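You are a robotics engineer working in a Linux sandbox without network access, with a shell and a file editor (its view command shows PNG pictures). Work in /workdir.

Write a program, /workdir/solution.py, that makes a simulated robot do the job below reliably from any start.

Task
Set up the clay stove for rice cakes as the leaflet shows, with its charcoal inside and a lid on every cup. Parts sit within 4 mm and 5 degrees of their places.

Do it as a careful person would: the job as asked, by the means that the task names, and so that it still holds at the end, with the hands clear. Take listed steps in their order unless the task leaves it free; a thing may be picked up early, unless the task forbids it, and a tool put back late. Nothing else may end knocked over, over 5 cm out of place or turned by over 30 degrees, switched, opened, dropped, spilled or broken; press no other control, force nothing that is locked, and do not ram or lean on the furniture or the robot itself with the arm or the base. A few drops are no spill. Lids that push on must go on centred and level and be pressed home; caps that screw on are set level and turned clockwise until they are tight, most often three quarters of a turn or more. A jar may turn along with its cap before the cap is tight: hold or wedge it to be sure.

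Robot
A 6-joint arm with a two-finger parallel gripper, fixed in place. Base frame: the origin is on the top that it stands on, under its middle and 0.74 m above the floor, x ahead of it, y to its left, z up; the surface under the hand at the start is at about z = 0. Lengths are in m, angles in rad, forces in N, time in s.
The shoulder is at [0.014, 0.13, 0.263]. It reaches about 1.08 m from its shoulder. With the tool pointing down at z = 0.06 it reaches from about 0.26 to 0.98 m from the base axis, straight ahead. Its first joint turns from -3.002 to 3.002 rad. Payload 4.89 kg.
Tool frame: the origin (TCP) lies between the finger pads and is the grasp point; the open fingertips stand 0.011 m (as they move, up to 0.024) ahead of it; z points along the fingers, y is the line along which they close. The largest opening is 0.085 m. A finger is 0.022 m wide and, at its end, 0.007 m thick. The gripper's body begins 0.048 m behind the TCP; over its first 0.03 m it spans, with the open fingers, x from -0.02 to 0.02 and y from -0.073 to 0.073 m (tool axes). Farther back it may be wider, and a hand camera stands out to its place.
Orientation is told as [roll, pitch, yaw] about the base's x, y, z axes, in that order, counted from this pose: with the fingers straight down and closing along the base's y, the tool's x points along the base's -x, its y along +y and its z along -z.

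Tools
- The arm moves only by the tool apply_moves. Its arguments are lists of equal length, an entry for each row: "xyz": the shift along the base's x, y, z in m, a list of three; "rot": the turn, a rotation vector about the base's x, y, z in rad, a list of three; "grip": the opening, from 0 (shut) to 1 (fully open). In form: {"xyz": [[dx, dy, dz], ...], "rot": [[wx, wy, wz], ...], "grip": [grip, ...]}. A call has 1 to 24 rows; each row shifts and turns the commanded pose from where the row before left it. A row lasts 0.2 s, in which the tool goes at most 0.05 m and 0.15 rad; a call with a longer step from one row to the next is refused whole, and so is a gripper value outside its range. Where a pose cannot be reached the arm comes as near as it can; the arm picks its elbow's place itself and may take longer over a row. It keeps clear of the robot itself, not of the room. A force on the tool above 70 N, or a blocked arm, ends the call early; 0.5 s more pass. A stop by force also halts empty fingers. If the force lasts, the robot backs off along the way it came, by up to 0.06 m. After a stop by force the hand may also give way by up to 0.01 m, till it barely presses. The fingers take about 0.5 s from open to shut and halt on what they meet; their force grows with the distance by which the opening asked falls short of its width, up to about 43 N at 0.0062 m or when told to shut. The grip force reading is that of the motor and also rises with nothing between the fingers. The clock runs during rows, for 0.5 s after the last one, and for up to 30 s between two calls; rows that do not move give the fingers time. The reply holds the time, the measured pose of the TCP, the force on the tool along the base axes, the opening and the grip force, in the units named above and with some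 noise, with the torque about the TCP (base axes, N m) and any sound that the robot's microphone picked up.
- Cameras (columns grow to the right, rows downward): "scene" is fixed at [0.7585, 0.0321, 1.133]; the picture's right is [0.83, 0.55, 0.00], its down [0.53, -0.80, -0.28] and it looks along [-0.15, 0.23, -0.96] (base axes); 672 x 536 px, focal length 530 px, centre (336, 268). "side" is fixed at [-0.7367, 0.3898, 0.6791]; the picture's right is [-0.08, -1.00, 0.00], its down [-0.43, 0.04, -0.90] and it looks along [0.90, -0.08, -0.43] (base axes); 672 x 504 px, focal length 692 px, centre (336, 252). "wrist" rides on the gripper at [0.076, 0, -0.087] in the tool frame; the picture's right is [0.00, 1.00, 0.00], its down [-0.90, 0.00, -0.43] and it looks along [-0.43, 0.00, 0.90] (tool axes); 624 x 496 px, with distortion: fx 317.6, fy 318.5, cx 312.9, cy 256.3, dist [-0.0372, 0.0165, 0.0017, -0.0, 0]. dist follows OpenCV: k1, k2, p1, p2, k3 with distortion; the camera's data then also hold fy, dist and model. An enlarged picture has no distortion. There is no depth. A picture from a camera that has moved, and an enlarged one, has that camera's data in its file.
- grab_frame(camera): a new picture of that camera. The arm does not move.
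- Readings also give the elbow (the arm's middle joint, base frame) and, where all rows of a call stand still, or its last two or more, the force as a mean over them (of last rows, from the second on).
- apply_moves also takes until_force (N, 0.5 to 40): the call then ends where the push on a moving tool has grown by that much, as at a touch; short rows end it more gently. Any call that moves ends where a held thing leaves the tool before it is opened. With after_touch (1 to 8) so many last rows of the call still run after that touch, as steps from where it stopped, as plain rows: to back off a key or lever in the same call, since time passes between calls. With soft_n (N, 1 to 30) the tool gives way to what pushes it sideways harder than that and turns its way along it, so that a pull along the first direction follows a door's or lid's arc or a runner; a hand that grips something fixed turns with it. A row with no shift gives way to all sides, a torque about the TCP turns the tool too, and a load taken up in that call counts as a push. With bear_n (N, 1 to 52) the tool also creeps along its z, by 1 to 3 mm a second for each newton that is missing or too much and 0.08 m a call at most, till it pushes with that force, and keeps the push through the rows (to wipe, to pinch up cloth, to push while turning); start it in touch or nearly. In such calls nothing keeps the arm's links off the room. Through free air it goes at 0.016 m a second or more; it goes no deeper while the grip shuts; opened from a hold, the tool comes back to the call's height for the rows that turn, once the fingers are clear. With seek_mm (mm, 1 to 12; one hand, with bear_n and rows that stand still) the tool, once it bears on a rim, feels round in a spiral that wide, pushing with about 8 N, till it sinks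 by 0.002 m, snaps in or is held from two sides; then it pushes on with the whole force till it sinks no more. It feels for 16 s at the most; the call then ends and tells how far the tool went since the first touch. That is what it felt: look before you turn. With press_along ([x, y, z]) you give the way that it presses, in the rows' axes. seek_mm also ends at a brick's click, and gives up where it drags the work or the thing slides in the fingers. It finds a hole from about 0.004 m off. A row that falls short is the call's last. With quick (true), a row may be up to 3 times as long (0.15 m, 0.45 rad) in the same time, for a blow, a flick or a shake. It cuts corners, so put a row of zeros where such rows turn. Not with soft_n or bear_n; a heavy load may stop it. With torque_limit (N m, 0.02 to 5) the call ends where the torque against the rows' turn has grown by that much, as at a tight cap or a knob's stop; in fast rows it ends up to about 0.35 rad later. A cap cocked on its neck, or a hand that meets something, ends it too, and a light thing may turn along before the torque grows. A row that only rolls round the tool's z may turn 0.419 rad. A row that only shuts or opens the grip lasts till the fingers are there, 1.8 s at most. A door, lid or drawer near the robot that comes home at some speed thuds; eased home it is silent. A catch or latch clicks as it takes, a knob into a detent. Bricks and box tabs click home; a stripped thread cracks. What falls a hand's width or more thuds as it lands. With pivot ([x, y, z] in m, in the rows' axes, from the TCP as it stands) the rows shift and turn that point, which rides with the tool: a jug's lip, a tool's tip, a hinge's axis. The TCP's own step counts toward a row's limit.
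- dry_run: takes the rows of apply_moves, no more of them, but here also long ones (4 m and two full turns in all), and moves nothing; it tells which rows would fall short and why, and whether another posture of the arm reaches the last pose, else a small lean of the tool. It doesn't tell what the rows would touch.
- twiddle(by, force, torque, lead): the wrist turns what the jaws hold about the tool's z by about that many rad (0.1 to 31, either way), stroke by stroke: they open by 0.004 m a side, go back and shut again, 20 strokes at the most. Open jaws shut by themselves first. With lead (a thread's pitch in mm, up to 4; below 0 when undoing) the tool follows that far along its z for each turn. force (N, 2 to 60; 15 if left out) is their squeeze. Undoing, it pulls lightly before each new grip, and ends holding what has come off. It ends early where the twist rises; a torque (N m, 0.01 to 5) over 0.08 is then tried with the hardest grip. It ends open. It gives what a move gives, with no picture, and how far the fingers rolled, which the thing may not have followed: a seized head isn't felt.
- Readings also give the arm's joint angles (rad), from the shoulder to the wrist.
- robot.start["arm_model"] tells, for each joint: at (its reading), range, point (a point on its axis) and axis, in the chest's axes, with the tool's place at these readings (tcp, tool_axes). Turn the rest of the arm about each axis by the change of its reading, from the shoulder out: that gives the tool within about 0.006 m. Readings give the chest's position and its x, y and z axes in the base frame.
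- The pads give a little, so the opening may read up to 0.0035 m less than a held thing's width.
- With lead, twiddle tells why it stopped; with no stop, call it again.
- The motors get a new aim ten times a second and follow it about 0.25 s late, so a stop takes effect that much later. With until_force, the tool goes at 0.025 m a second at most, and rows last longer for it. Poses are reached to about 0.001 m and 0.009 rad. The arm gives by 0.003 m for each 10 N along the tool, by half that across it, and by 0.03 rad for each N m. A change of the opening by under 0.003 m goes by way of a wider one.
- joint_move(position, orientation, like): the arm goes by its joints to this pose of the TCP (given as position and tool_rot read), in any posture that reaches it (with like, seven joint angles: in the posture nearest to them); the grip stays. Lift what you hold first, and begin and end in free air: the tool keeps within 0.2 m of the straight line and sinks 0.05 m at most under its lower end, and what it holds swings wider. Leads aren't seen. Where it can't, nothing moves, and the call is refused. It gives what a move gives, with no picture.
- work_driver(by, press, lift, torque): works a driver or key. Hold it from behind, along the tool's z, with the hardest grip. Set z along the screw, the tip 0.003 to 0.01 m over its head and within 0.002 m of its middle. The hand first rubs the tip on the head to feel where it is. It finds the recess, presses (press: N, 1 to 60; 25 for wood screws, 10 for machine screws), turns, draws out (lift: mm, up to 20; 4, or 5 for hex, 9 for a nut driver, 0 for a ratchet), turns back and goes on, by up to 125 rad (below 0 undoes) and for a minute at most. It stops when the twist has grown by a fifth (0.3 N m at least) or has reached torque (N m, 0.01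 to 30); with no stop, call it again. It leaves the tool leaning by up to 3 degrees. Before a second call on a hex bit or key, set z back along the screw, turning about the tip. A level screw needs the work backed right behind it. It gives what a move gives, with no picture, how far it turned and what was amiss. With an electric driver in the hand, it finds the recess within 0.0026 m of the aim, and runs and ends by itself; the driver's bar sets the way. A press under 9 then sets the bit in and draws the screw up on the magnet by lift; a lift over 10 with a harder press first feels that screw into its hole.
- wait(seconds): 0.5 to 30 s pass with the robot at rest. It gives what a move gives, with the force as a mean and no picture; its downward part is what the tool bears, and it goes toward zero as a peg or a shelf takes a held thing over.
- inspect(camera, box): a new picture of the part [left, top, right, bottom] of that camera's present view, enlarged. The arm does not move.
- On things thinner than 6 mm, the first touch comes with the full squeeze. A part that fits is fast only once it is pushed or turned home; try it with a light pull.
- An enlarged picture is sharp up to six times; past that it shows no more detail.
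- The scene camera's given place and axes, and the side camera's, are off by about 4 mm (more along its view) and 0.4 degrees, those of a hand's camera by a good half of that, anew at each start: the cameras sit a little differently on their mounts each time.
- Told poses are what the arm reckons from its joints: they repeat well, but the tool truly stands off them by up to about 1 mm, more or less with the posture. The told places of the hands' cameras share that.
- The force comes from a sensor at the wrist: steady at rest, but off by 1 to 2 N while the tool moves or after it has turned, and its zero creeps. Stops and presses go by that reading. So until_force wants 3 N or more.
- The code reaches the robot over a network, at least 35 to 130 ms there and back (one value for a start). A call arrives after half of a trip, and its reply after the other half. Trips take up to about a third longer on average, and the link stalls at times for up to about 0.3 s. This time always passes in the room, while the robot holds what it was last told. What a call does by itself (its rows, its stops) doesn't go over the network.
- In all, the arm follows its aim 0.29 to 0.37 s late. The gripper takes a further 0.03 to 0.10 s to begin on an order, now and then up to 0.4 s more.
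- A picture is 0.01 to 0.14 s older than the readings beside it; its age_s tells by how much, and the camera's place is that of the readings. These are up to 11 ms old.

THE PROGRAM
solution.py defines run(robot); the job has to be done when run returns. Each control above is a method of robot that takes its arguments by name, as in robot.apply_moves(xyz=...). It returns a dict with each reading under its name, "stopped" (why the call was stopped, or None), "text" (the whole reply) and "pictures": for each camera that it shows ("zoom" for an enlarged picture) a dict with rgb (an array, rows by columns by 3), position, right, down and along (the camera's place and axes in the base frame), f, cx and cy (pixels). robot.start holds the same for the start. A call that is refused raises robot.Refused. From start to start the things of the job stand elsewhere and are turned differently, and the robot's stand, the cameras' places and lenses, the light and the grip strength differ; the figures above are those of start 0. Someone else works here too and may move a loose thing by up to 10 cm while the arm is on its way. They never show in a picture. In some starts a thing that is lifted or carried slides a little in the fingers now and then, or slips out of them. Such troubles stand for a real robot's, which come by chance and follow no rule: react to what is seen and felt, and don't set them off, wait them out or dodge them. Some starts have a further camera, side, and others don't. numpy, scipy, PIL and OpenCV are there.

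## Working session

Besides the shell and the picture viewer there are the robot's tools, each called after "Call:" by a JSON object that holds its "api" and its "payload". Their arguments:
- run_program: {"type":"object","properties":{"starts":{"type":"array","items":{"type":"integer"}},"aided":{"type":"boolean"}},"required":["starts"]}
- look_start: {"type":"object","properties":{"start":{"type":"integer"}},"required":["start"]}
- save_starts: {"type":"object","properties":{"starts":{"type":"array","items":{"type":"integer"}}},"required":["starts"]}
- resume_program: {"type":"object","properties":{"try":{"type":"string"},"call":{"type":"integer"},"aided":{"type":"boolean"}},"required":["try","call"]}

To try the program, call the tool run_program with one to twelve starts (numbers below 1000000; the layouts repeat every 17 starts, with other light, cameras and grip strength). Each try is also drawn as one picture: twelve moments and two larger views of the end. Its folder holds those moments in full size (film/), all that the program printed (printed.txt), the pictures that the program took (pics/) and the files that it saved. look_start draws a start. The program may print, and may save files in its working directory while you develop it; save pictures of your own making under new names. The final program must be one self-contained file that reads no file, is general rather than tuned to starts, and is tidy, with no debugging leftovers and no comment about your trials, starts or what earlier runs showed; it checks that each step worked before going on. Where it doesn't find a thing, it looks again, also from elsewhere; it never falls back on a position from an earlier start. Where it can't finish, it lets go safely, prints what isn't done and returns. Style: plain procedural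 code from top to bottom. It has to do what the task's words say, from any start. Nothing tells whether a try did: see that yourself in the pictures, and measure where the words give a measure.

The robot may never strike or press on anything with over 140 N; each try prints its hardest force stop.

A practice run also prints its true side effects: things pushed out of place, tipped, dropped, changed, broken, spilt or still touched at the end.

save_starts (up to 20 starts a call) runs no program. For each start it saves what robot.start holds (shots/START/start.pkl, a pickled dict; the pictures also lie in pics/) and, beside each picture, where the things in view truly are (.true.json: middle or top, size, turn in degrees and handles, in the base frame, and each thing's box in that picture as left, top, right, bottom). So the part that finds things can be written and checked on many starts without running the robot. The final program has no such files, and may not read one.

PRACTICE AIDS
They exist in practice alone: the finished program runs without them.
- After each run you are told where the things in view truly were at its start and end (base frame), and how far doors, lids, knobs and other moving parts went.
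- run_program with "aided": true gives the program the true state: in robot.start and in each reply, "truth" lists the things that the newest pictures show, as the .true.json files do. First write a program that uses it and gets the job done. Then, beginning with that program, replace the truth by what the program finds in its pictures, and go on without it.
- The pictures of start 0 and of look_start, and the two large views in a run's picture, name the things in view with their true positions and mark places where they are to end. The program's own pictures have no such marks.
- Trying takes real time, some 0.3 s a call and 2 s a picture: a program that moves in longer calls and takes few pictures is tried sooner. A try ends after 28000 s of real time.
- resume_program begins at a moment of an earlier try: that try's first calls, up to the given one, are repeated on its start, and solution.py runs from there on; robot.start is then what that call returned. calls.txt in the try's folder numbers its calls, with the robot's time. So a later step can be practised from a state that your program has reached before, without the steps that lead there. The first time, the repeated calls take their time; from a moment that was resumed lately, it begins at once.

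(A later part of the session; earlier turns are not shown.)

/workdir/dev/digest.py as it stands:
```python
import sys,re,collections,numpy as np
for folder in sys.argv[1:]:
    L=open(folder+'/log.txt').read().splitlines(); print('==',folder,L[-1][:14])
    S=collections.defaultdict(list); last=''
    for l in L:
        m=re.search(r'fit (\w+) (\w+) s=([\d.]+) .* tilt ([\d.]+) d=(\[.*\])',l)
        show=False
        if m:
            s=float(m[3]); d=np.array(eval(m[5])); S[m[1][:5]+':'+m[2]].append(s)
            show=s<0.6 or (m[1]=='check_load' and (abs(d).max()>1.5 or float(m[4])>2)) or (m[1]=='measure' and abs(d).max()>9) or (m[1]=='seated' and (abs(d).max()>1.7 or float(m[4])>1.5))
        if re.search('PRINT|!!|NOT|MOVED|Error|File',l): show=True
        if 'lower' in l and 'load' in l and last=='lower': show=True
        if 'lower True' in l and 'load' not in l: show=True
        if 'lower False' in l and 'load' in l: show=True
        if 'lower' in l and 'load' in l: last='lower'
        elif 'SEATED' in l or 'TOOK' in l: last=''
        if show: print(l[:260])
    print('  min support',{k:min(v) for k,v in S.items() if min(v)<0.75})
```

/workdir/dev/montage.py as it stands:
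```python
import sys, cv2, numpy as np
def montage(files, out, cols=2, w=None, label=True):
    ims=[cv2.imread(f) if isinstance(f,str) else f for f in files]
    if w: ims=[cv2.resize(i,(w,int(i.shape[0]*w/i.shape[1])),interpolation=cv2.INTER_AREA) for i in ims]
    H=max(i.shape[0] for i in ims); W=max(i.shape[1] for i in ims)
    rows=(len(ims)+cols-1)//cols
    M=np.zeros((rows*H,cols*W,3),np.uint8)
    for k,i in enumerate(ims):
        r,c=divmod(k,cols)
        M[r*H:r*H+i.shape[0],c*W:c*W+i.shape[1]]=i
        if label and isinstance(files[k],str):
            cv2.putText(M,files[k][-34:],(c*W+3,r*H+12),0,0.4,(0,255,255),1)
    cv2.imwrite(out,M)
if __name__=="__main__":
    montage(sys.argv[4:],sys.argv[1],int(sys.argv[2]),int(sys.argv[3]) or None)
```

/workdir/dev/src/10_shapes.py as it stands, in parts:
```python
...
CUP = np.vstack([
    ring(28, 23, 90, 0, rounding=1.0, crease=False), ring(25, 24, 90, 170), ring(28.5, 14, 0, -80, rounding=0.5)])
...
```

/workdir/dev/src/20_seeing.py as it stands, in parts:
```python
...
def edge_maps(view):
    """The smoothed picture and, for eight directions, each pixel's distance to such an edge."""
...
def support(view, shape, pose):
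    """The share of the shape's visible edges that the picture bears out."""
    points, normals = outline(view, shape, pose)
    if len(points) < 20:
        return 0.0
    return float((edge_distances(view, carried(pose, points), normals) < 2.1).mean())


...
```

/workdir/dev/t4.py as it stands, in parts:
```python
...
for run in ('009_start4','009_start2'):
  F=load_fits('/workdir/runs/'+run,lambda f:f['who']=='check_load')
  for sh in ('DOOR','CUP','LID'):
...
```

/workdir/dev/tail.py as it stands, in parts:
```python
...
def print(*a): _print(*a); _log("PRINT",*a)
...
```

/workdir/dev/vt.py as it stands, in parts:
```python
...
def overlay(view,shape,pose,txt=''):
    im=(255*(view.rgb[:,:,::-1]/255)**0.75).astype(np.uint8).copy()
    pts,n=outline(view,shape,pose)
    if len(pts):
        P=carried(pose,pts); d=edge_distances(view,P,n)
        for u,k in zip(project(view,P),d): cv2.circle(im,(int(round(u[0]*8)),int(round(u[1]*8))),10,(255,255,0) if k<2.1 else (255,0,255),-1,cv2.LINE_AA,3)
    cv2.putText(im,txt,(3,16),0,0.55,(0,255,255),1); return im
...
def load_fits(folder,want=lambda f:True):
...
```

Call:
{"api": "run_program", "payload": {"starts": [5,7,8,10,11,12,13,14,15,16,17,18]}}

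```text
start 5: the program ran to its end; ended at 459 s after 323 calls; force stops 0; side effects: none; picture: runs/010_start5/film.png
truly, at the start (base frame, m): clay stove middle [0.534, 0.324, 0.07], turned 2.0 degrees; fire grate middle [0.144, 0.198, 0.012], turned 18.0 degrees; charcoal briquette middle [0.337, 0.092, 0.023], turned -20.0 degrees; cup plate middle [0.194, 0.395, 0.006], turned -4.0 degrees; clay cup middle [0.618, 0.132, 0.012], turned -5.0 degrees; clay lid middle [0.72, 0.375, 0.016], turned 0.0 degrees; clay cup middle [0.776, 0.117, 0.012], turned 34.0 degrees; clay lid middle [0.81, 0.375, 0.016], turned 25.0 degrees; clay cup middle [0.937, 0.167, 0.012], turned 110.0 degrees; clay lid middle [0.9, 0.375, 0.016], turned 50.0 degrees; clay cup middle [0.718, 0.255, 0.012], turned 116.0 degrees; clay lid middle [0.722, 0.464, 0.016], turned 82.0 degrees; clay cup middle [0.81, 0.285, 0.012], turned 160.0 degrees; clay lid middle [0.813, 0.463, 0.016], turned 95.0 degrees; clay cup middle [0.911, 0.279, 0.012], turned -154.0 degrees; clay lid middle [0.905, 0.521, 0.016], turned 91.0 degrees
truly, at the end (base frame, m): clay stove middle [0.534, 0.324, 0.07], turned 2.0 degrees; fire grate middle [0.533, 0.339, 0.062], turned 32.0 degrees; charcoal briquette middle [0.533, 0.339, 0.083], turned -23.0 degrees; cup plate middle [0.534, 0.339, 0.131], turned 2.0 degrees; clay cup middle [0.535, 0.339, 0.134], turned -5.0 degrees; clay lid middle [0.534, 0.34, 0.156], turned 0.0 degrees; clay cup middle [0.603, 0.319, 0.134], turned 34.0 degrees; clay lid middle [0.603, 0.319, 0.156], turned 25.0 degrees; clay cup middle [0.489, 0.396, 0.134], turned 100.0 degrees; clay lid middle [0.489, 0.396, 0.156], turned 50.0 degrees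; clay cup middle [0.537, 0.268, 0.134], turned 136.0 degrees; clay lid middle [0.537, 0.268, 0.156], turned 82.0 degrees; clay cup middle [0.573, 0.399, 0.134], turned 155.0 degrees; clay lid middle [0.574, 0.4, 0.156], turned 95.0 degrees; clay cup middle [0.467, 0.316, 0.134], turned -154.0 degrees; clay lid middle [0.468, 0.316, 0.156], turned 90.0 degrees

start 7: the program ran to its end; ended at 487 s after 322 calls; force stops 0; side effects: none; picture: runs/010_start7/film.png
truly, at the start (base frame, m): clay stove middle [0.535, 0.253, 0.07], turned 0.0 degrees; fire grate middle [0.122, 0.229, 0.012], turned 16.0 degrees; charcoal briquette middle [0.273, 0.212, 0.023], turned -7.0 degrees; cup plate middle [0.221, 0.389, 0.006], turned -10.0 degrees; clay cup middle [0.612, 0.073, 0.012], turned 5.0 degrees; clay lid middle [0.71, 0.373, 0.016], turned -5.0 degrees; clay cup middle [0.781, 0.188, 0.012], turned 15.0 degrees; clay lid middle [0.81, 0.375, 0.016], turned 25.0 degrees; clay cup middle [0.861, 0.1, 0.012], turned 104.0 degrees; clay lid middle [0.9, 0.375, 0.016], turned 50.0 degrees; clay cup middle [0.708, 0.281, 0.012], turned 122.0 degrees; clay lid middle [0.679, 0.456, 0.016], turned 86.0 degrees; clay cup middle [0.8, 0.272, 0.012], turned 173.0 degrees; clay lid middle [0.81, 0.537, 0.016], turned 84.0 degrees; clay cup middle [0.927, 0.286, 0.012], turned -168.0 degrees; clay lid middle [0.907, 0.544, 0.016], turned 127.0 degrees
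truly, at the end (base frame, m): clay stove middle [0.535, 0.253, 0.07], turned 0.0 degrees; fire grate middle [0.535, 0.268, 0.062], turned 30.0 degrees; charcoal briquette middle [0.536, 0.268, 0.083], turned -7.0 degrees; cup plate middle [0.536, 0.268, 0.131], turned 0.0 degrees; clay cup middle [0.537, 0.269, 0.134], turned 5.0 degrees; clay lid middle [0.538, 0.269, 0.156], turned -4.0 degrees; clay cup middle [0.604, 0.247, 0.134], turned 15.0 degrees; clay lid middle [0.605, 0.247, 0.156], turned 24.0 degrees; clay cup middle [0.493, 0.328, 0.134], turned 94.0 degrees; clay lid middle [0.579, 0.328, 0.156], turned 50.0 degrees; clay cup middle [0.537, 0.197, 0.134], turned 122.0 degrees; clay lid middle [0.537, 0.197, 0.156], turned 86.0 degrees; clay cup middle [0.578, 0.327, 0.134], turned 173.0 degrees; clay lid middle [0.494, 0.328, 0.156], turned 84.0 degrees; clay cup middle [0.468, 0.247, 0.134], turned -168.0 degrees; clay lid middle [0.469, 0.248, 0.156], turned 128.0 degrees

start 8: the program ran to its end; ended at 474 s after 320 calls; force stops 0; side effects: none; picture: runs/010_start8/film.png
truly, at the start (base frame, m): clay stove middle [0.52, 0.334, 0.07], turned 2.0 degrees; fire grate middle [0.099, 0.274, 0.012], turned -36.0 degrees; charcoal briquette middle [0.355, 0.201, 0.023], turned -11.0 degrees; cup plate middle [0.265, 0.361, 0.006], turned 2.0 degrees; clay cup middle [0.659, 0.143, 0.012], turned -2.0 degrees; clay lid middle [0.717, 0.374, 0.016], turned 2.0 degrees; clay cup middle [0.743, 0.093, 0.012], turned 26.0 degrees; clay lid middle [0.81, 0.375, 0.016], turned 25.0 degrees; clay cup middle [0.926, 0.169, 0.012], turned 72.0 degrees; clay lid middle [0.9, 0.375, 0.016], turned 50.0 degrees; clay cup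 middle [0.712, 0.27, 0.012], turned 126.0 degrees; clay lid middle [0.723, 0.467, 0.016], turned 71.0 degrees; clay cup middle [0.808, 0.225, 0.012], turned -180.0 degrees; clay lid middle [0.81, 0.465, 0.016], turned 100.0 degrees; clay cup middle [0.926, 0.273, 0.012], turned -143.0 degrees; clay lid middle [0.901, 0.554, 0.016], turned 140.0 degrees
truly, at the end (base frame, m): clay stove middle [0.52, 0.334, 0.07], turned 2.0 degrees; fire grate middle [0.52, 0.349, 0.062], turned -28.0 degrees; charcoal briquette middle [0.52, 0.349, 0.083], turned -12.0 degrees; cup plate middle [0.52, 0.35, 0.131], turned 2.0 degrees; clay cup middle [0.52, 0.35, 0.134], turned -3.0 degrees; clay lid middle [0.52, 0.35, 0.156], turned 1.0 degrees; clay cup middle [0.522, 0.278, 0.134], turned 56.0 degrees; clay lid middle [0.589, 0.331, 0.156], turned 25.0 degrees; clay cup middle [0.476, 0.406, 0.134], turned 62.0 degrees; clay lid middle [0.476, 0.406, 0.156], turned 50.0 degrees; clay cup middle [0.589, 0.33, 0.134], turned 126.0 degrees; clay lid middle [0.522, 0.278, 0.156], turned 71.0 degrees; clay cup middle [0.56, 0.409, 0.134], turned -179.0 degrees; clay lid middle [0.561, 0.41, 0.156], turned 100.0 degrees; clay cup middle [0.453, 0.326, 0.134], turned -144.0 degrees; clay lid middle [0.453, 0.326, 0.156], turned 140.0 degrees

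start 10: the program ran to its end; ended at 466 s after 321 calls; force stops 0; side effects: none; picture: runs/010_start10/film.png
truly, at the start (base frame, m): clay stove middle [0.534, 0.29, 0.07], turned 2.0 degrees; fire grate middle [0.083, 0.243, 0.012], turned -31.0 degrees; charcoal briquette middle [0.311, 0.102, 0.023], turned -33.0 degrees; cup plate middle [0.2, 0.401, 0.006], turned 14.0 degrees; clay cup middle [0.673, 0.093, 0.012], turned 13.0 degrees; clay lid middle [0.708, 0.377, 0.016], turned 1.0 degrees; clay cup middle [0.792, 0.135, 0.012], turned 62.0 degrees; clay lid middle [0.81, 0.375, 0.016], turned 25.0 degrees; clay cup middle [0.901, 0.175, 0.012], turned 89.0 degrees; clay lid middle [0.9, 0.375, 0.016], turned 50.0 degrees; clay cup middle [0.72, 0.287, 0.012], turned 113.0 degrees; clay lid middle [0.721, 0.463, 0.016], turned 77.0 degrees; clay cup middle [0.81, 0.285, 0.012], turned 160.0 degrees; clay lid middle [0.81, 0.465, 0.016], turned 100.0 degrees; clay cup middle [0.948, 0.269, 0.012], turned -137.0 degrees; clay lid middle [0.896, 0.557, 0.016], turned 150.0 degrees
truly, at the end (base frame, m): clay stove middle [0.534, 0.29, 0.07], turned 2.0 degrees; fire grate middle [0.533, 0.305, 0.062], turned -28.0 degrees; charcoal briquette middle [0.533, 0.306, 0.083], turned -30.0 degrees; cup plate middle [0.533, 0.305, 0.131], turned 2.0 degrees; clay cup middle [0.534, 0.306, 0.134], turned 19.0 degrees; clay lid middle [0.533, 0.306, 0.156], turned 1.0 degrees; clay cup middle [0.603, 0.286, 0.134], turned 62.0 degrees; clay lid middle [0.604, 0.286, 0.156], turned 25.0 degrees; clay cup middle [0.489, 0.362, 0.134], turned 79.0 degrees; clay lid middle [0.49, 0.362, 0.156], turned 50.0 degrees; clay cup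 middle [0.536, 0.234, 0.134], turned 113.0 degrees; clay lid middle [0.536, 0.234, 0.156], turned 77.0 degrees; clay cup middle [0.574, 0.365, 0.134], turned 159.0 degrees; clay lid middle [0.574, 0.365, 0.156], turned 100.0 degrees; clay cup middle [0.466, 0.281, 0.134], turned -141.0 degrees; clay lid middle [0.468, 0.282, 0.156], turned 150.0 degrees

start 11: the program ran to its end; ended at 470 s after 344 calls; force stops 0; side effects: none; picture: runs/010_start11/film.png
truly, at the start (base frame, m): clay stove middle [0.54, 0.32, 0.07], turned -1.0 degrees; fire grate middle [0.122, 0.231, 0.012], turned -17.0 degrees; charcoal briquette middle [0.262, 0.187, 0.023], turned -10.0 degrees; cup plate middle [0.22, 0.385, 0.006], turned -3.0 degrees; clay cup middle [0.662, 0.085, 0.012], turned 29.0 degrees; clay lid middle [0.725, 0.371, 0.016], turned -4.0 degrees; clay cup middle [0.787, 0.181, 0.012], turned 58.0 degrees; clay lid middle [0.81, 0.375, 0.016], turned 25.0 degrees; clay cup middle [0.879, 0.112, 0.012], turned 86.0 degrees; clay lid middle [0.9, 0.375, 0.016], turned 50.0 degrees; clay cup middle [0.72, 0.285, 0.012], turned 120.0 degrees; clay lid middle [0.715, 0.463, 0.016], turned 66.0 degrees; clay cup middle [0.81, 0.285, 0.012], turned 160.0 degrees; clay lid middle [0.81, 0.465, 0.016], turned 100.0 degrees; clay cup middle [0.944, 0.234, 0.012], turned -173.0 degrees; clay lid middle [0.943, 0.471, 0.016], turned 131.0 degrees
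truly, at the end (base frame, m): clay stove middle [0.54, 0.32, 0.07], turned -1.0 degrees; fire grate middle [0.54, 0.335, 0.062], turned -32.0 degrees; charcoal briquette middle [0.539, 0.336, 0.083], turned -9.0 degrees; cup plate middle [0.54, 0.336, 0.131], turned -1.0 degrees; clay cup middle [0.54, 0.336, 0.134], turned 28.0 degrees; clay lid middle [0.54, 0.336, 0.156], turned -4.0 degrees; clay cup middle [0.608, 0.313, 0.134], turned 58.0 degrees; clay lid middle [0.609, 0.314, 0.156], turned 24.0 degrees; clay cup middle [0.499, 0.395, 0.134], turned 76.0 degrees; clay lid middle [0.499, 0.395, 0.156], turned 50.0 degrees; clay cup middle [0.539, 0.264, 0.134], turned 130.0 degrees; clay lid middle [0.54, 0.265, 0.156], turned 66.0 degrees; clay cup middle [0.583, 0.394, 0.134], turned 159.0 degrees; clay lid middle [0.583, 0.394, 0.156], turned 100.0 degrees; clay cup middle [0.472, 0.315, 0.134], turned -173.0 degrees; clay lid middle [0.472, 0.315, 0.156], turned 131.0 degrees

start 12: the program ran to its end; ended at 474 s after 337 calls; force stops 0; side effects: none; picture: runs/010_start12/film.png
truly, at the start (base frame, m): clay stove middle [0.541, 0.279, 0.07], turned 1.0 degrees; fire grate middle [0.108, 0.282, 0.012], turned -17.0 degrees; charcoal briquette middle [0.235, 0.187, 0.023], turned -19.0 degrees; cup plate middle [0.268, 0.368, 0.006], turned -10.0 degrees; clay cup middle [0.71, 0.113, 0.012], turned -6.0 degrees; clay lid middle [0.719, 0.38, 0.016], turned -1.0 degrees; clay cup middle [0.814, 0.196, 0.012], turned 19.0 degrees; clay lid middle [0.81, 0.375, 0.016], turned 25.0 degrees; clay cup middle [0.909, 0.102, 0.012], turned 55.0 degrees; clay lid middle [0.9, 0.375, 0.016], turned 50.0 degrees; clay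 cup middle [0.711, 0.234, 0.012], turned 99.0 degrees; clay lid middle [0.669, 0.47, 0.016], turned 74.0 degrees; clay cup middle [0.812, 0.283, 0.012], turned 164.0 degrees; clay lid middle [0.793, 0.471, 0.016], turned 79.0 degrees; clay cup middle [0.909, 0.247, 0.012], turned -141.0 degrees; clay lid middle [0.897, 0.473, 0.016], turned 113.0 degrees
truly, at the end (base frame, m): clay stove middle [0.541, 0.279, 0.07], turned 1.0 degrees; fire grate middle [0.541, 0.295, 0.062], turned -29.0 degrees; charcoal briquette middle [0.542, 0.295, 0.083], turned -19.0 degrees; cup plate middle [0.542, 0.294, 0.131], turned 1.0 degrees; clay cup middle [0.542, 0.295, 0.134], turned -5.0 degrees; clay lid middle [0.543, 0.296, 0.156], turned -2.0 degrees; clay cup middle [0.61, 0.273, 0.134], turned 18.0 degrees; clay lid middle [0.61, 0.273, 0.156], turned 24.0 degrees; clay cup middle [0.499, 0.353, 0.134], turned 45.0 degrees; clay lid middle [0.499, 0.353, 0.156], turned 50.0 degrees; clay cup middle [0.543, 0.223, 0.134], turned 106.0 degrees; clay lid middle [0.542, 0.224, 0.156], turned 74.0 degrees; clay cup middle [0.584, 0.353, 0.134], turned 164.0 degrees; clay lid middle [0.583, 0.354, 0.156], turned 79.0 degrees; clay cup middle [0.473, 0.272, 0.134], turned -142.0 degrees; clay lid middle [0.473, 0.272, 0.156], turned 113.0 degrees
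Trying the cup again: stopped in row 10: the held thing left the tool; the commanded pose is now the measured one

start 13: the program ran to its end; ended at 453 s after 335 calls; force stops 0; side effects: none; picture: runs/010_start13/film.png
truly, at the start (base frame, m): clay stove middle [0.533, 0.319, 0.07], turned 0.0 degrees; fire grate middle [0.131, 0.232, 0.012], turned -21.0 degrees; charcoal briquette middle [0.306, 0.155, 0.023], turned 27.0 degrees; cup plate middle [0.276, 0.367, 0.006], turned 0.0 degrees; clay cup middle [0.665, 0.115, 0.012], turned -5.0 degrees; clay lid middle [0.72, 0.375, 0.016], turned 0.0 degrees; clay cup middle [0.787, 0.193, 0.012], turned 49.0 degrees; clay lid middle [0.803, 0.378, 0.016], turned 5.0 degrees; clay cup middle [0.883, 0.167, 0.012], turned 95.0 degrees; clay lid middle [0.9, 0.375, 0.016], turned 50.0 degrees; clay cup middle [0.714, 0.287, 0.012], turned 126.0 degrees; clay lid middle [0.713, 0.462, 0.016], turned 90.0 degrees; clay cup middle [0.81, 0.285, 0.012], turned 160.0 degrees; clay lid middle [0.808, 0.472, 0.016], turned 95.0 degrees; clay cup middle [0.944, 0.247, 0.012], turned -170.0 degrees; clay lid middle [0.898, 0.492, 0.016], turned 128.0 degrees
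truly, at the end (base frame, m): clay stove middle [0.533, 0.319, 0.07], turned 0.0 degrees; fire grate middle [0.533, 0.335, 0.062], turned -30.0 degrees; charcoal briquette middle [0.534, 0.335, 0.083], turned 27.0 degrees; cup plate middle [0.534, 0.335, 0.131], turned 0.0 degrees; clay cup middle [0.534, 0.335, 0.134], turned -5.0 degrees; clay lid middle [0.534, 0.336, 0.156], turned 0.0 degrees; clay cup middle [0.602, 0.313, 0.134], turned 49.0 degrees; clay lid middle [0.603, 0.313, 0.156], turned 5.0 degrees; clay cup middle [0.49, 0.394, 0.134], turned 85.0 degrees; clay lid middle [0.492, 0.394, 0.156], turned 50.0 degrees; clay cup middle [0.534, 0.263, 0.134], turned 126.0 degrees; clay lid middle [0.535, 0.263, 0.156], turned 90.0 degrees; clay cup middle [0.575, 0.394, 0.134], turned 160.0 degrees; clay lid middle [0.576, 0.394, 0.156], turned 90.0 degrees; clay cup middle [0.466, 0.313, 0.134], turned -170.0 degrees; clay lid middle [0.466, 0.313, 0.156], turned 128.0 degrees
Trying the grate again: stopped in row 5: the held thing left the tool; the commanded pose is now the measured one

start 14: the program ran to its end; ended at 434 s after 313 calls; force stops 0; side effects: none; picture: runs/010_start14/film.png
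truly, at the start (base frame, m): clay stove middle [0.542, 0.296, 0.07], turned 3.0 degrees; fire grate middle [0.082, 0.26, 0.012], turned -19.0 degrees; charcoal briquette middle [0.219, 0.178, 0.023], turned -8.0 degrees; cup plate middle [0.285, 0.367, 0.006], turned 2.0 degrees; clay cup middle [0.688, 0.101, 0.012], turned 1.0 degrees; clay lid middle [0.72, 0.375, 0.016], turned 0.0 degrees; clay cup middle [0.747, 0.189, 0.012], turned 44.0 degrees; clay lid middle [0.81, 0.375, 0.016], turned 25.0 degrees; clay cup middle [0.835, 0.076, 0.012], turned 59.0 degrees; clay lid middle [0.9, 0.375, 0.016], turned 50.0 degrees; clay cup middle [0.72, 0.285, 0.012], turned 120.0 degrees; clay lid middle [0.723, 0.464, 0.016], turned 79.0 degrees; clay cup middle [0.81, 0.285, 0.012], turned 160.0 degrees; clay lid middle [0.804, 0.46, 0.016], turned 95.0 degrees; clay cup middle [0.931, 0.197, 0.012], turned -131.0 degrees; clay lid middle [0.899, 0.514, 0.016], turned 104.0 degrees
truly, at the end (base frame, m): clay stove middle [0.542, 0.296, 0.07], turned 3.0 degrees; fire grate middle [0.542, 0.311, 0.062], turned -27.0 degrees; charcoal briquette middle [0.541, 0.311, 0.083], turned -8.0 degrees; cup plate middle [0.541, 0.311, 0.131], turned 3.0 degrees; clay cup middle [0.541, 0.311, 0.134], turned 1.0 degrees; clay lid middle [0.542, 0.311, 0.156], turned 0.0 degrees; clay cup middle [0.545, 0.239, 0.134], turned 64.0 degrees; clay lid middle [0.612, 0.293, 0.156], turned 25.0 degrees; clay cup middle [0.581, 0.371, 0.134], turned 59.0 degrees; clay lid middle [0.497, 0.368, 0.156], turned 50.0 degrees; clay cup middle [0.611, 0.292, 0.134], turned 109.0 degrees; clay lid middle [0.545, 0.239, 0.156], turned 79.0 degrees; clay cup middle [0.496, 0.367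, 0.134], turned 140.0 degrees; clay lid middle [0.582, 0.372, 0.156], turned 94.0 degrees; clay cup middle [0.473, 0.285, 0.134], turned -131.0 degrees; clay lid middle [0.474, 0.285, 0.156], turned 104.0 degrees

start 15: the program ran to its end; ended at 535 s after 375 calls; force stops 0; side effects: none; picture: runs/010_start15/film.png
truly, at the start (base frame, m): clay stove middle [0.538, 0.346, 0.07], turned 5.0 degrees; fire grate middle [0.089, 0.215, 0.012], turned 0.0 degrees; charcoal briquette middle [0.339, 0.116, 0.023], turned -8.0 degrees; cup plate middle [0.254, 0.386, 0.006], turned 13.0 degrees; clay cup middle [0.642, 0.092, 0.012], turned -2.0 degrees; clay lid middle [0.718, 0.37, 0.016], turned 1.0 degrees; clay cup middle [0.757, 0.138, 0.012], turned 36.0 degrees; clay lid middle [0.81, 0.375, 0.016], turned 25.0 degrees; clay cup middle [0.859, 0.124, 0.012], turned 94.0 degrees; clay lid middle [0.9, 0.375, 0.016], turned 50.0 degrees; clay cup middle [0.719, 0.276, 0.012], turned 108.0 degrees; clay lid middle [0.716, 0.452, 0.016], turned 74.0 degrees; clay cup middle [0.806, 0.266, 0.012], turned 165.0 degrees; clay lid middle [0.81, 0.465, 0.016], turned 100.0 degrees; clay cup middle [0.944, 0.261, 0.012], turned -161.0 degrees; clay lid middle [0.895, 0.494, 0.016], turned 99.0 degrees
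truly, at the end (base frame, m): clay stove middle [0.538, 0.346, 0.07], turned 5.0 degrees; charcoal briquette middle [0.537, 0.362, 0.083], turned -8.0 degrees; cup plate middle [0.537, 0.362, 0.131], turned 5.0 degrees; clay cup middle [0.537, 0.362, 0.134], turned -3.0 degrees; clay lid middle [0.537, 0.362, 0.156], turned 1.0 degrees; clay cup middle [0.543, 0.29, 0.134], turned 66.0 degrees; clay lid middle [0.607, 0.345, 0.156], turned 24.0 degrees; clay cup middle [0.49, 0.417, 0.134], turned 83.0 degrees; clay lid middle [0.49, 0.417, 0.156], turned 50.0 degrees; clay cup middle [0.607, 0.345, 0.134], turned 108.0 degrees; clay lid middle [0.542, 0.29, 0.156], turned 74.0 degrees; clay cup middle [0.574, 0.423, 0.134], turned 165.0 degrees; clay lid middle [0.574, 0.423, 0.156], turned 100.0 degrees; clay cup middle [0.471, 0.335, 0.134], turned -162.0 degrees; clay lid middle [0.472, 0.335, 0.156], turned 100.0 degrees; air shutter middle [0.548, 0.229, 0.045], turned 5.0 degrees
Trying the grate again: the grate has been moved

start 16: the program ran to its end; ended at 512 s after 352 calls; force stops 0; side effects: none; picture: runs/010_start16/film.png
truly, at the start (base frame, m): clay stove middle [0.53, 0.282, 0.07], turned 4.0 degrees; fire grate middle [0.083, 0.23, 0.012], turned -9.0 degrees; charcoal briquette middle [0.326, 0.195, 0.023], turned -25.0 degrees; cup plate middle [0.24, 0.379, 0.006], turned -11.0 degrees; clay cup middle [0.71, 0.187, 0.012], turned 4.0 degrees; clay lid middle [0.704, 0.381, 0.016], turned 3.0 degrees; clay cup middle [0.796, 0.099, 0.012], turned 72.0 degrees; clay lid middle [0.792, 0.376, 0.016], turned 24.0 degrees; clay cup middle [0.914, 0.18, 0.012], turned 72.0 degrees; clay lid middle [0.891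, 0.376, 0.016], turned 31.0 degrees; clay cup middle [0.714, 0.271, 0.012], turned 101.0 degrees; clay lid middle [0.718, 0.463, 0.016], turned 81.0 degrees; clay cup middle [0.806, 0.274, 0.012], turned 155.0 degrees; clay lid middle [0.81, 0.465, 0.016], turned 100.0 degrees; clay cup middle [0.925, 0.286, 0.012], turned -165.0 degrees; clay lid middle [0.908, 0.474, 0.016], turned 151.0 degrees
truly, at the end (base frame, m): clay stove middle [0.53, 0.282, 0.07], turned 4.0 degrees; fire grate middle [0.528, 0.298, 0.062], turned 4.0 degrees; charcoal briquette middle [0.529, 0.298, 0.083], turned -25.0 degrees; cup plate middle [0.529, 0.298, 0.131], turned 4.0 degrees; clay cup middle [0.529, 0.298, 0.134], turned 4.0 degrees; clay lid middle [0.529, 0.299, 0.156], turned 3.0 degrees; clay cup middle [0.598, 0.281, 0.134], turned 72.0 degrees; clay lid middle [0.599, 0.281, 0.156], turned 24.0 degrees; clay cup middle [0.482, 0.353, 0.134], turned 62.0 degrees; clay lid middle [0.482, 0.354, 0.156], turned 31.0 degrees; clay cup middle [0.534, 0.227, 0.134], turned 111.0 degrees; clay lid middle [0.535, 0.227, 0.156], turned 81.0 degrees; clay cup middle [0.566, 0.359, 0.134], turned 147.0 degrees; clay lid middle [0.567, 0.359, 0.156], turned 100.0 degrees; clay cup middle [0.462, 0.272, 0.134], turned -165.0 degrees; clay lid middle [0.463, 0.272, 0.156], turned 151.0 degrees
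Trying the cup again: stopped in row 14: the held thing left the tool; the commanded pose is now the measured one

start 17: the program ran to its end; ended at 474 s after 337 calls; force stops 0; side effects: none; picture: runs/010_start17/film.png
truly, at the start (base frame, m): clay stove middle [0.528, 0.338, 0.07], turned 2.0 degrees; fire grate middle [0.149, 0.197, 0.012], turned 8.0 degrees; charcoal briquette middle [0.27, 0.203, 0.023], turned -5.0 degrees; cup plate middle [0.212, 0.415, 0.006], turned 4.0 degrees; clay cup middle [0.641, 0.066, 0.012], turned -3.0 degrees; clay lid middle [0.711, 0.376, 0.016], turned -5.0 degrees; clay cup middle [0.75, 0.114, 0.012], turned 13.0 degrees; clay lid middle [0.81, 0.375, 0.016], turned 25.0 degrees; clay cup middle [0.907, 0.161, 0.012], turned 47.0 degrees; clay lid middle [0.9, 0.375, 0.016], turned 50.0 degrees; clay cup middle [0.712, 0.271, 0.012], turned 111.0 degrees; clay lid middle [0.707, 0.46, 0.016], turned 79.0 degrees; clay cup middle [0.806, 0.205, 0.012], turned 150.0 degrees; clay lid middle [0.807, 0.467, 0.016], turned 98.0 degrees; clay cup middle [0.897, 0.288, 0.012], turned 179.0 degrees; clay lid middle [0.867, 0.56, 0.016], turned 136.0 degrees
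truly, at the end (base frame, m): clay stove middle [0.528, 0.338, 0.07], turned 2.0 degrees; fire grate middle [0.527, 0.354, 0.062], turned 2.0 degrees; charcoal briquette middle [0.527, 0.354, 0.083], turned -5.0 degrees; cup plate middle [0.527, 0.354, 0.131], turned 2.0 degrees; clay cup middle [0.528, 0.354, 0.134], turned -4.0 degrees; clay lid middle [0.528, 0.355, 0.156], turned -5.0 degrees; clay cup middle [0.53, 0.282, 0.134], turned 43.0 degrees; clay lid middle [0.597, 0.335, 0.156], turned 25.0 degrees; clay cup middle [0.483, 0.411, 0.134], turned 36.0 degrees; clay lid middle [0.484, 0.412, 0.156], turned 50.0 degrees; clay cup middle [0.597, 0.335, 0.134], turned 111.0 degrees; clay lid middle [0.531, 0.283, 0.156], turned 79.0 degrees; clay cup middle [0.568, 0.414, 0.134], turned 150.0 degrees; clay lid middle [0.568, 0.414, 0.156], turned 98.0 degrees; clay cup middle [0.461, 0.329, 0.134], turned 180.0 degrees; clay lid middle [0.461, 0.33, 0.156], turned 136.0 degrees

start 18: the program ran to its end; ended at 462 s after 330 calls; force stops 0; side effects: none; picture: runs/010_start18/film.png
truly, at the start (base frame, m): clay stove middle [0.525, 0.294, 0.07], turned 1.0 degrees; fire grate middle [0.088, 0.225, 0.012], turned -19.0 degrees; charcoal briquette middle [0.262, 0.19, 0.023], turned -22.0 degrees; cup plate middle [0.22, 0.385, 0.006], turned 14.0 degrees; clay cup middle [0.705, 0.155, 0.012], turned 8.0 degrees; clay lid middle [0.72, 0.373, 0.016], turned -2.0 degrees; clay cup middle [0.803, 0.096, 0.012], turned 47.0 degrees; clay lid middle [0.81, 0.375, 0.016], turned 25.0 degrees; clay cup middle [0.934, 0.144, 0.012], turned 82.0 degrees; clay lid middle [0.9, 0.375, 0.016], turned 50.0 degrees; clay cup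 middle [0.699, 0.276, 0.012], turned 114.0 degrees; clay lid middle [0.718, 0.465, 0.016], turned 80.0 degrees; clay cup middle [0.798, 0.283, 0.012], turned 165.0 degrees; clay lid middle [0.805, 0.462, 0.016], turned 99.0 degrees; clay cup middle [0.908, 0.261, 0.012], turned -158.0 degrees; clay lid middle [0.912, 0.544, 0.016], turned 99.0 degrees
truly, at the end (base frame, m): clay stove middle [0.525, 0.294, 0.07], turned 1.0 degrees; fire grate middle [0.526, 0.31, 0.062], turned -29.0 degrees; charcoal briquette middle [0.526, 0.309, 0.083], turned -22.0 degrees; cup plate middle [0.526, 0.309, 0.131], turned 1.0 degrees; clay cup middle [0.526, 0.31, 0.134], turned 8.0 degrees; clay lid middle [0.526, 0.31, 0.156], turned -2.0 degrees; clay cup middle [0.595, 0.288, 0.134], turned 47.0 degrees; clay lid middle [0.596, 0.288, 0.156], turned 25.0 degrees; clay cup middle [0.483, 0.367, 0.134], turned 72.0 degrees; clay lid middle [0.483, 0.367, 0.156], turned 51.0 degrees; clay cup middle [0.526, 0.238, 0.134], turned 115.0 degrees; clay lid middle [0.527, 0.238, 0.156], turned 79.0 degrees; clay cup middle [0.567, 0.369, 0.134], turned 165.0 degrees; clay lid middle [0.567, 0.369, 0.156], turned 98.0 degrees; clay cup middle [0.458, 0.286, 0.134], turned -158.0 degrees; clay lid middle [0.459, 0.286, 0.156], turned 99.0 degrees
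```

```bash
cd /workdir && python3 dev/digest.py runs/010* | cut -c1-210
```

```text
== runs/010_start10 [320 464.5] SE
[117 187.7]   fit check_load PLATE s=0.93 [533.4, 304.1, 148.6] yaw 1.9 tilt 0.8 d=[0.0, -0.2, -3.1]
[119 192.5]   lower True [568.0, 293.9, 153.3] ypr [74.4, -0.1, 0.6] load at [533.7, 304.0, 125.2] yaw 1.9 tilt 0.1 F[0.2, -0.1, -4.6] T[-0.01, -0.13, 0.03] gap 0.0239 ff 21.0
  min support {'check:LID': 0.71}
== runs/010_start11 [343 468.2] SE
[70 114.2]   fit measure CHARCOAL s=1.00 [262.6, 187.0, 0.0] yaw 0.0 tilt 0.0 d=[-10.4, 2.0, 0.0]
  min support {'check:LID': 0.62}
== runs/010_start12 [336 472.3] SE
[57 95.8]   fit check_load GRATE s=1.00 [541.1, 294.4, 69.3] yaw -31.3 tilt 0.1 d=[0.1, -0.8, -6.3]
[100 159.5]   fit seated DOOR_IN_SLOT s=1.00 [543.4, 162.9, 11.9] yaw 0.3 tilt 1.8 d=[0.8, 1.9, -0.1]
[127 195.7]   fit check_load CUP s=0.79 [539.5, 295.2, 149.7] yaw -1.2 tilt 1.7 d=[-1.5, -0.1, -3.8]
[142 212.1] !! apply_moves clock: 214.5 | position: [0.7068, 0.2354, 0.157] | tool_rot: [0.0, 0.103, 0.525] | ft_force: [0.1, 0.3, 0.4] | ft_torque: [-0.02, -0.01, 0.0] | finger_gap: 0.0 | finger_force: 35.1 | 
[142 214.5] PRINT Trying the cup again: stopped in row 10: the held thing left the tool; the commanded pose is now the measured one
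[228 332.6]   fit check_load CUP s=0.46 [470.4, 272.4, 155.0] yaw -0.1 tilt 2.6 d=[-2.3, 0.2, 2.0]
[232 337.3]   fit check_load CUP s=0.91 [474.0, 273.2, 145.9] yaw -0.6 tilt 2.5 d=[1.7, 0.5, -1.8]
[234 341.8]   lower True [472.6, 272.2, 157.2] ypr [19.9, -0.3, -0.4] load at [472.6, 272.4, 122.1] yaw -0.6 tilt 0.2 F[0.2, -0.1, 1.3] T[0.0, 0.02, 0.03] gap 0.0568 ff 43.6
  min support {'measu:STOVE_RIM': 0.72, 'check:CUP': 0.46, 'check:LID': 0.63}
== runs/010_start13 [334 450.8] SE
[54 85.7] !! apply_moves clock: 88.0 | position: [0.1323, 0.234, 0.1141] | tool_rot: [0.0, 0.211, 1.196] | ft_force: [-0.1, -0.8, -0.4] | ft_torque: [0.1, -0.01, -0.02] | finger_gap: 0.0 | finger_force: 20.4 | 
[54 88.0] PRINT Trying the grate again: stopped in row 5: the held thing left the tool; the commanded pose is now the measured one
[73 108.8]   fit check_load GRATE s=1.00 [532.8, 334.2, 68.8] yaw -0.2 tilt 0.4 d=[-0.2, -0.0, -6.8]
  min support {'measu:PLATE': 0.73, 'check:LID': 0.7}
== runs/010_start14 [312 432.1] SE
  min support {'check:LID': 0.7}
== runs/010_start15 [374 532.4] SE
[51 92.8]   fit measure GRATE s=0.18 [95.6, 227.3, 0.0] yaw -2.5 tilt 0.0 d=[6.8, 12.1, 0.0]
[51 92.8] PRINT Trying the grate again: the grate has been moved
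[117 192.2]   lower True [548.1, 226.9, 84.6] ypr [94.7, -7.5, -0.3] load at [548.1, 229.2, 11.7] yaw 4.7 tilt 0.1 F[0.1, 0.3, 0.2] T[-0.05, 0.09, -0.03] gap 0.03 ff 31.0
  min support {'measu:PLATE': 0.61, 'measu:GRATE': 0.18, 'check:LID': 0.64}
== runs/010_start16 [351 510.3] SE
[105 173.0]   lower True [537.6, 161.7, 84.5] ypr [94.0, -7.4, -0.3] load at [537.7, 163.9, 11.6] yaw 4.2 tilt 0.2 F[0.1, 0.1, 0.4] T[-0.03, 0.05, 0.01] gap 0.03 ff 26.6
[186 278.1] !! apply_moves clock: 281.6 | position: [0.6444, 0.3425, 0.1955] | tool_rot: [-0.005, -0.002, 0.347] | ft_force: [0.3, 0.9, -0.1] | ft_torque: [-0.11, 0.02, 0.0] | finger_gap: 0.0 | finger_force: 21
[186 281.6] PRINT Trying the cup again: stopped in row 14: the held thing left the tool; the commanded pose is now the measured one
[192 288.0]   fit measure CUP s=0.20 [640.5, 346.1, 0.0] yaw 0.0 tilt 0.0 d=[-3.6, 3.9, 0.0]
  min support {'measu:STOVE_RIM': 0.74, 'measu:CUP': 0.2, 'check:LID': 0.65}
== runs/010_start17 [336 472.0] SE
  min support {'check:LID': 0.64}
== runs/010_start18 [329 459.7] SE
[104 163.9]   fit seated DOOR_IN_SLOT s=1.00 [529.2, 176.7, 12.0] yaw 0.9 tilt 1.6 d=[0.6, 1.3, 0.0]
[271 384.4]   fit measure LID s=0.09 [812.0, 477.9, 0.0] yaw 0.0 tilt 0.0 d=[8.0, 16.9, 0.0]
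  min support {'measu:LID': 0.09, 'check:LID': 0.61}
== runs/010_start5 [322 456.9] SE
[99 157.8]   fit check_load DOOR s=0.99 [538.3, 205.6, 63.7] yaw 2.8 tilt 0.5 d=[0.2, -0.3, -6.4]
[214 318.1]   fit check_load CUP s=0.51 [464.9, 316.4, 154.1] yaw 0.2 tilt 1.7 d=[-0.9, 1.0, 0.3]
  min support {'measu:CUP': 0.73, 'check:CUP': 0.51, 'check:LID': 0.65}
== runs/010_start7 [321 484.7] SE
[66 111.3]   fit measure CHARCOAL s=1.00 [273.2, 212.0, 0.0] yaw 0.0 tilt 0.0 d=[-11.8, 0.0, 0.0]
[104 168.9]   fit seated DOOR_IN_SLOT s=1.00 [536.5, 135.7, 11.9] yaw -0.1 tilt 1.6 d=[0.4, 1.2, -0.1]
  min support {'check:CUP': 0.6, 'check:LID': 0.62}
== runs/010_start8 [319 472.1] SE
[66 114.0]   fit measure CHARCOAL s=1.00 [354.7, 199.9, 0.0] yaw 0.0 tilt 0.0 d=[-11.3, 5.9, 0.0]
  min support {'measu:CUP': 0.62, 'check:CUP': 0.74, 'check:LID': 0.68}
```

```bash
cd /workdir && grep -h '!!' runs/010*/log.txt | sed 's/joint angles.*chest axes//' | cut -c1-600; grep -E '^\[(18[0-9]|19[0-9]|20[0-9]) ' runs/010_start16/log.txt | cut -c1-160;  grep -E '^\[(13[5-9]|14[0-9]|15[0-5]) ' runs/010_start12/log.txt | cut -c1-160; python3 dev/montage.py /tmp/m.jpg 3 0 runs/010_start12/f228* runs/010_start5/f214* runs/010_start12/f127* $(ls runs/010_start15/*measure_PLATE* | head -1) runs/010_start8/f$(grep 'CUP s=0.62' runs/010_start8/log.txt | cut -c2-4)* runs/010_start16/f192*
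```

```text
[142 212.1] !! apply_moves clock: 214.5 | position: [0.7068, 0.2354, 0.157] | tool_rot: [0.0, 0.103, 0.525] | ft_force: [0.1, 0.3, 0.4] | ft_torque: [-0.02, -0.01, 0.0] | finger_gap: 0.0 | finger_force: 35.1 | : [[1.0, 0.0001, 0.0], [-0.0001, 1.0, 0.0], [0.0, 0.0, 1.0]] | stopped in row 10: the held thing left the tool; the commanded pose is now the measured one
[54 85.7] !! apply_moves clock: 88.0 | position: [0.1323, 0.234, 0.1141] | tool_rot: [0.0, 0.211, 1.196] | ft_force: [-0.1, -0.8, -0.4] | ft_torque: [0.1, -0.01, -0.02] | finger_gap: 0.0 | finger_force: 20.4 | : [[1.0, 0.0, 0.0], [0.0, 1.0, 0.0], [0.0, 0.0, 1.0]] | stopped in row 5: the held thing left the tool; the commanded pose is now the measured one
[186 278.1] !! apply_moves clock: 281.6 | position: [0.6444, 0.3425, 0.1955] | tool_rot: [-0.005, -0.002, 0.347] | ft_force: [0.3, 0.9, -0.1] | ft_torque: [-0.11, 0.02, 0.0] | finger_gap: 0.0 | finger_force: 21.8 | : [[1.0, 0.0005, 0.0], [-0.0005, 1.0, 0.0], [0.0, 0.0, 1.0]] | heard: thud | stopped in row 14: the held thing left the tool; the commanded pose is now the measured one
[180 271.9]   fit measure CUP s=0.99 [805.2, 273.4, 0.0] yaw 0.0 tilt 0.0 d=[1.2, -4.6, 0.0]
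[182 276.4]   lower False [805.3, 273.3, 34.8] ypr [19.9, -0.1, 0.1]  F[0.6, 0.4, -0.2] T[-0.06, 0.08, 0.0] gap 0.0689 ff 0.1
[183 276.4]   fit measure CUP s=0.97 [805.1, 273.1, 0.0] yaw 0.0 tilt 0.0 d=[-0.1, -0.3, 0.0]
[184 278.1] TOOK cup [805.2, 273.4, 34.6] ypr [20.0, -0.0, 0.0] F[0.3, 0.4, 0.1] T[-0.03, 0.05, 0.0] gap 0.0559 ff 26.8
[186 278.1] !! apply_moves clock: 281.6 | position: [0.6444, 0.3425, 0.1955] | tool_rot: [-0.005, -0.002, 0.347] | ft_force: [0.3, 0.9, -0.1] | ft_torque: [-0.1
[186 281.6] PRINT Trying the cup again: stopped in row 14: the held thing left the tool; the commanded pose is now the measured one
[192 288.0]   fit measure CUP s=0.20 [640.5, 346.1, 0.0] yaw 0.0 tilt 0.0 d=[-3.6, 3.9, 0.0]
[198 296.3]   fit measure CUP s=0.97 [726.7, 314.8, 0.0] yaw 0.0 tilt 0.0 d=[0.7, 0.8, 0.0]
[202 300.5]   fit measure CUP s=0.99 [726.7, 314.8, 0.0] yaw 0.0 tilt 0.0 d=[0.0, -0.0, 0.0]
[204 304.9]   lower False [727.2, 315.1, 34.7] ypr [70.0, 0.0, 0.0]  F[0.0, -0.5, 0.0] T[0.09, 0.0, -0.01] gap 0.0691 ff 0.1
[205 304.9]   fit measure CUP s=0.99 [726.9, 314.5, 0.0] yaw 0.0 tilt 0.0 d=[0.1, -0.3, 0.0]
[206 307.3] TOOK cup [726.8, 314.9, 34.5] ypr [70.0, 0.0, 0.0] F[-0.4, -0.3, 2.6] T[0.01, 0.01, -0.02] gap 0.0564 ff 26.8
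[209 311.6]   fit check_load CUP s=0.90 [566.8, 358.9, 152.4] yaw -0.3 tilt 0.4 d=[0.8, 0.2, -0.2]
[209 311.6]   held [-0.3, -0.4, -35.0] yaw -70.3 tilt 0.4 F[0.3, 0.1, -0.3] T[0.0, 0.03, -0.01] gap 0.0564 ff 26.6
[136 205.8]   fit measure CUP s=0.96 [711.1, 234.4, 0.0] yaw 0.0 tilt 0.0 d=[-2.9, -4.6, 0.0]
[138 209.9]   lower False [712.3, 235.0, 36.2] ypr [30.0, 6.2, 0.1]  F[0.3, -0.8, -0.2] T[0.1, 0.04, -0.02] gap 0.0692 ff 0.0
[139 209.9]   fit measure CUP s=0.90 [711.0, 234.2, 0.0] yaw 0.0 tilt 0.0 d=[-0.1, -0.3, 0.0]
[140 212.1] TOOK cup [712.4, 235.1, 35.7] ypr [30.0, 6.1, 0.0] F[0.0, -1.4, -0.1] T[0.18, 0.0, -0.02] gap 0.0573 ff 44.4
[142 212.1] !! apply_moves clock: 214.5 | position: [0.7068, 0.2354, 0.157] | tool_rot: [0.0, 0.103, 0.525] | ft_force: [0.1, 0.3, 0.4] | ft_torque: [-0.02, -0.
[142 214.5] PRINT Trying the cup again: stopped in row 10: the held thing left the tool; the commanded pose is now the measured one
[148 219.4]   fit measure CUP s=0.98 [687.5, 257.0, 0.0] yaw 0.0 tilt 0.0 d=[0.5, -0.0, 0.0]
[154 228.7]   fit measure CUP s=1.00 [687.1, 256.9, 0.0] yaw 0.0 tilt 0.0 d=[-0.4, -0.1, 0.0]
```

View /tmp/m.jpg

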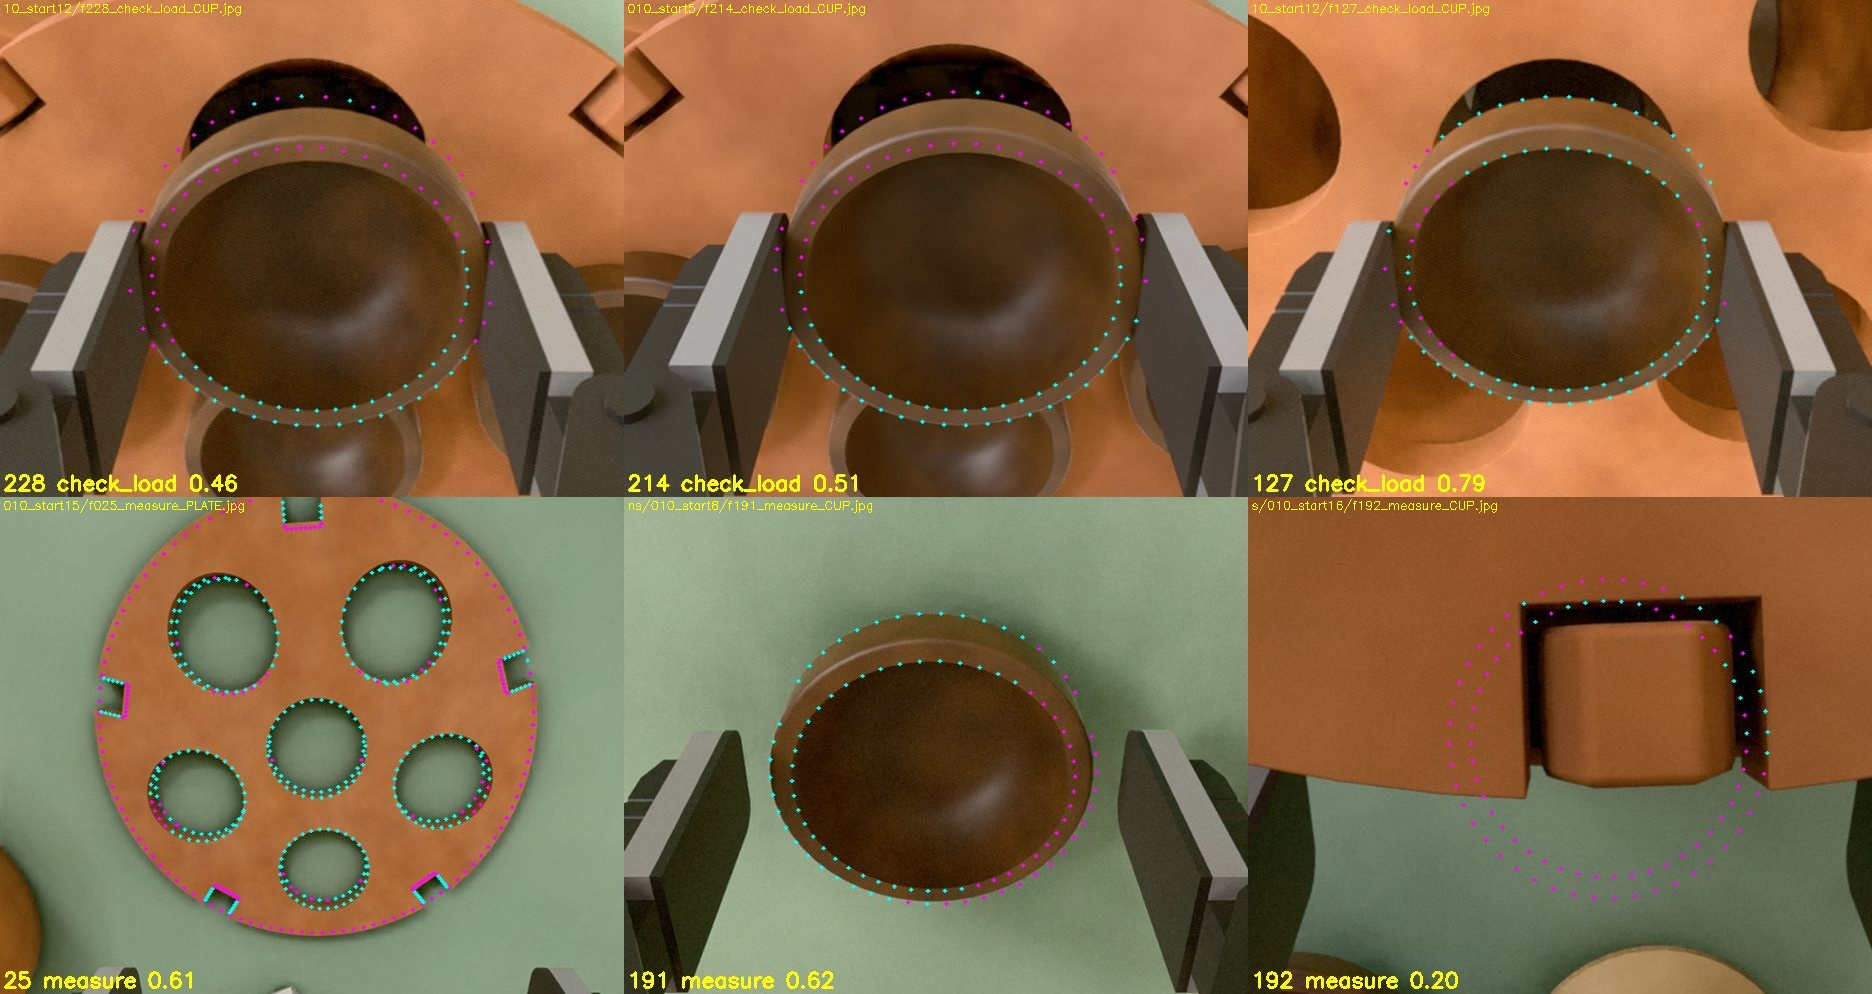

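```bash
cd /workdir/dev && cat > t5.py <<'EOF'
from vt import *
ims=[]
for run,call in (('010_start12',228),('010_start5',214),('010_start12',127)):
    f=load_fits('/workdir/runs/'+run,lambda f:f['call']==call)[0]; v=f['view']; m=edge_maps(v)
    print(m.faint, support(v,CUP,f['guess']))
    im=overlay(v,CUP,f['guess']); im[m.distance.min(0)==0]=(0,255,0); ims.append(im[:490])
cv2.imwrite('/tmp/m.jpg',np.hstack(ims))
EOF
python3 t5.py
```

```text
0.04027737808227539 0.532608695652174
0.026163808822631834 0.3763440860215054
0.03801968193054199 0.0989010989010989
```

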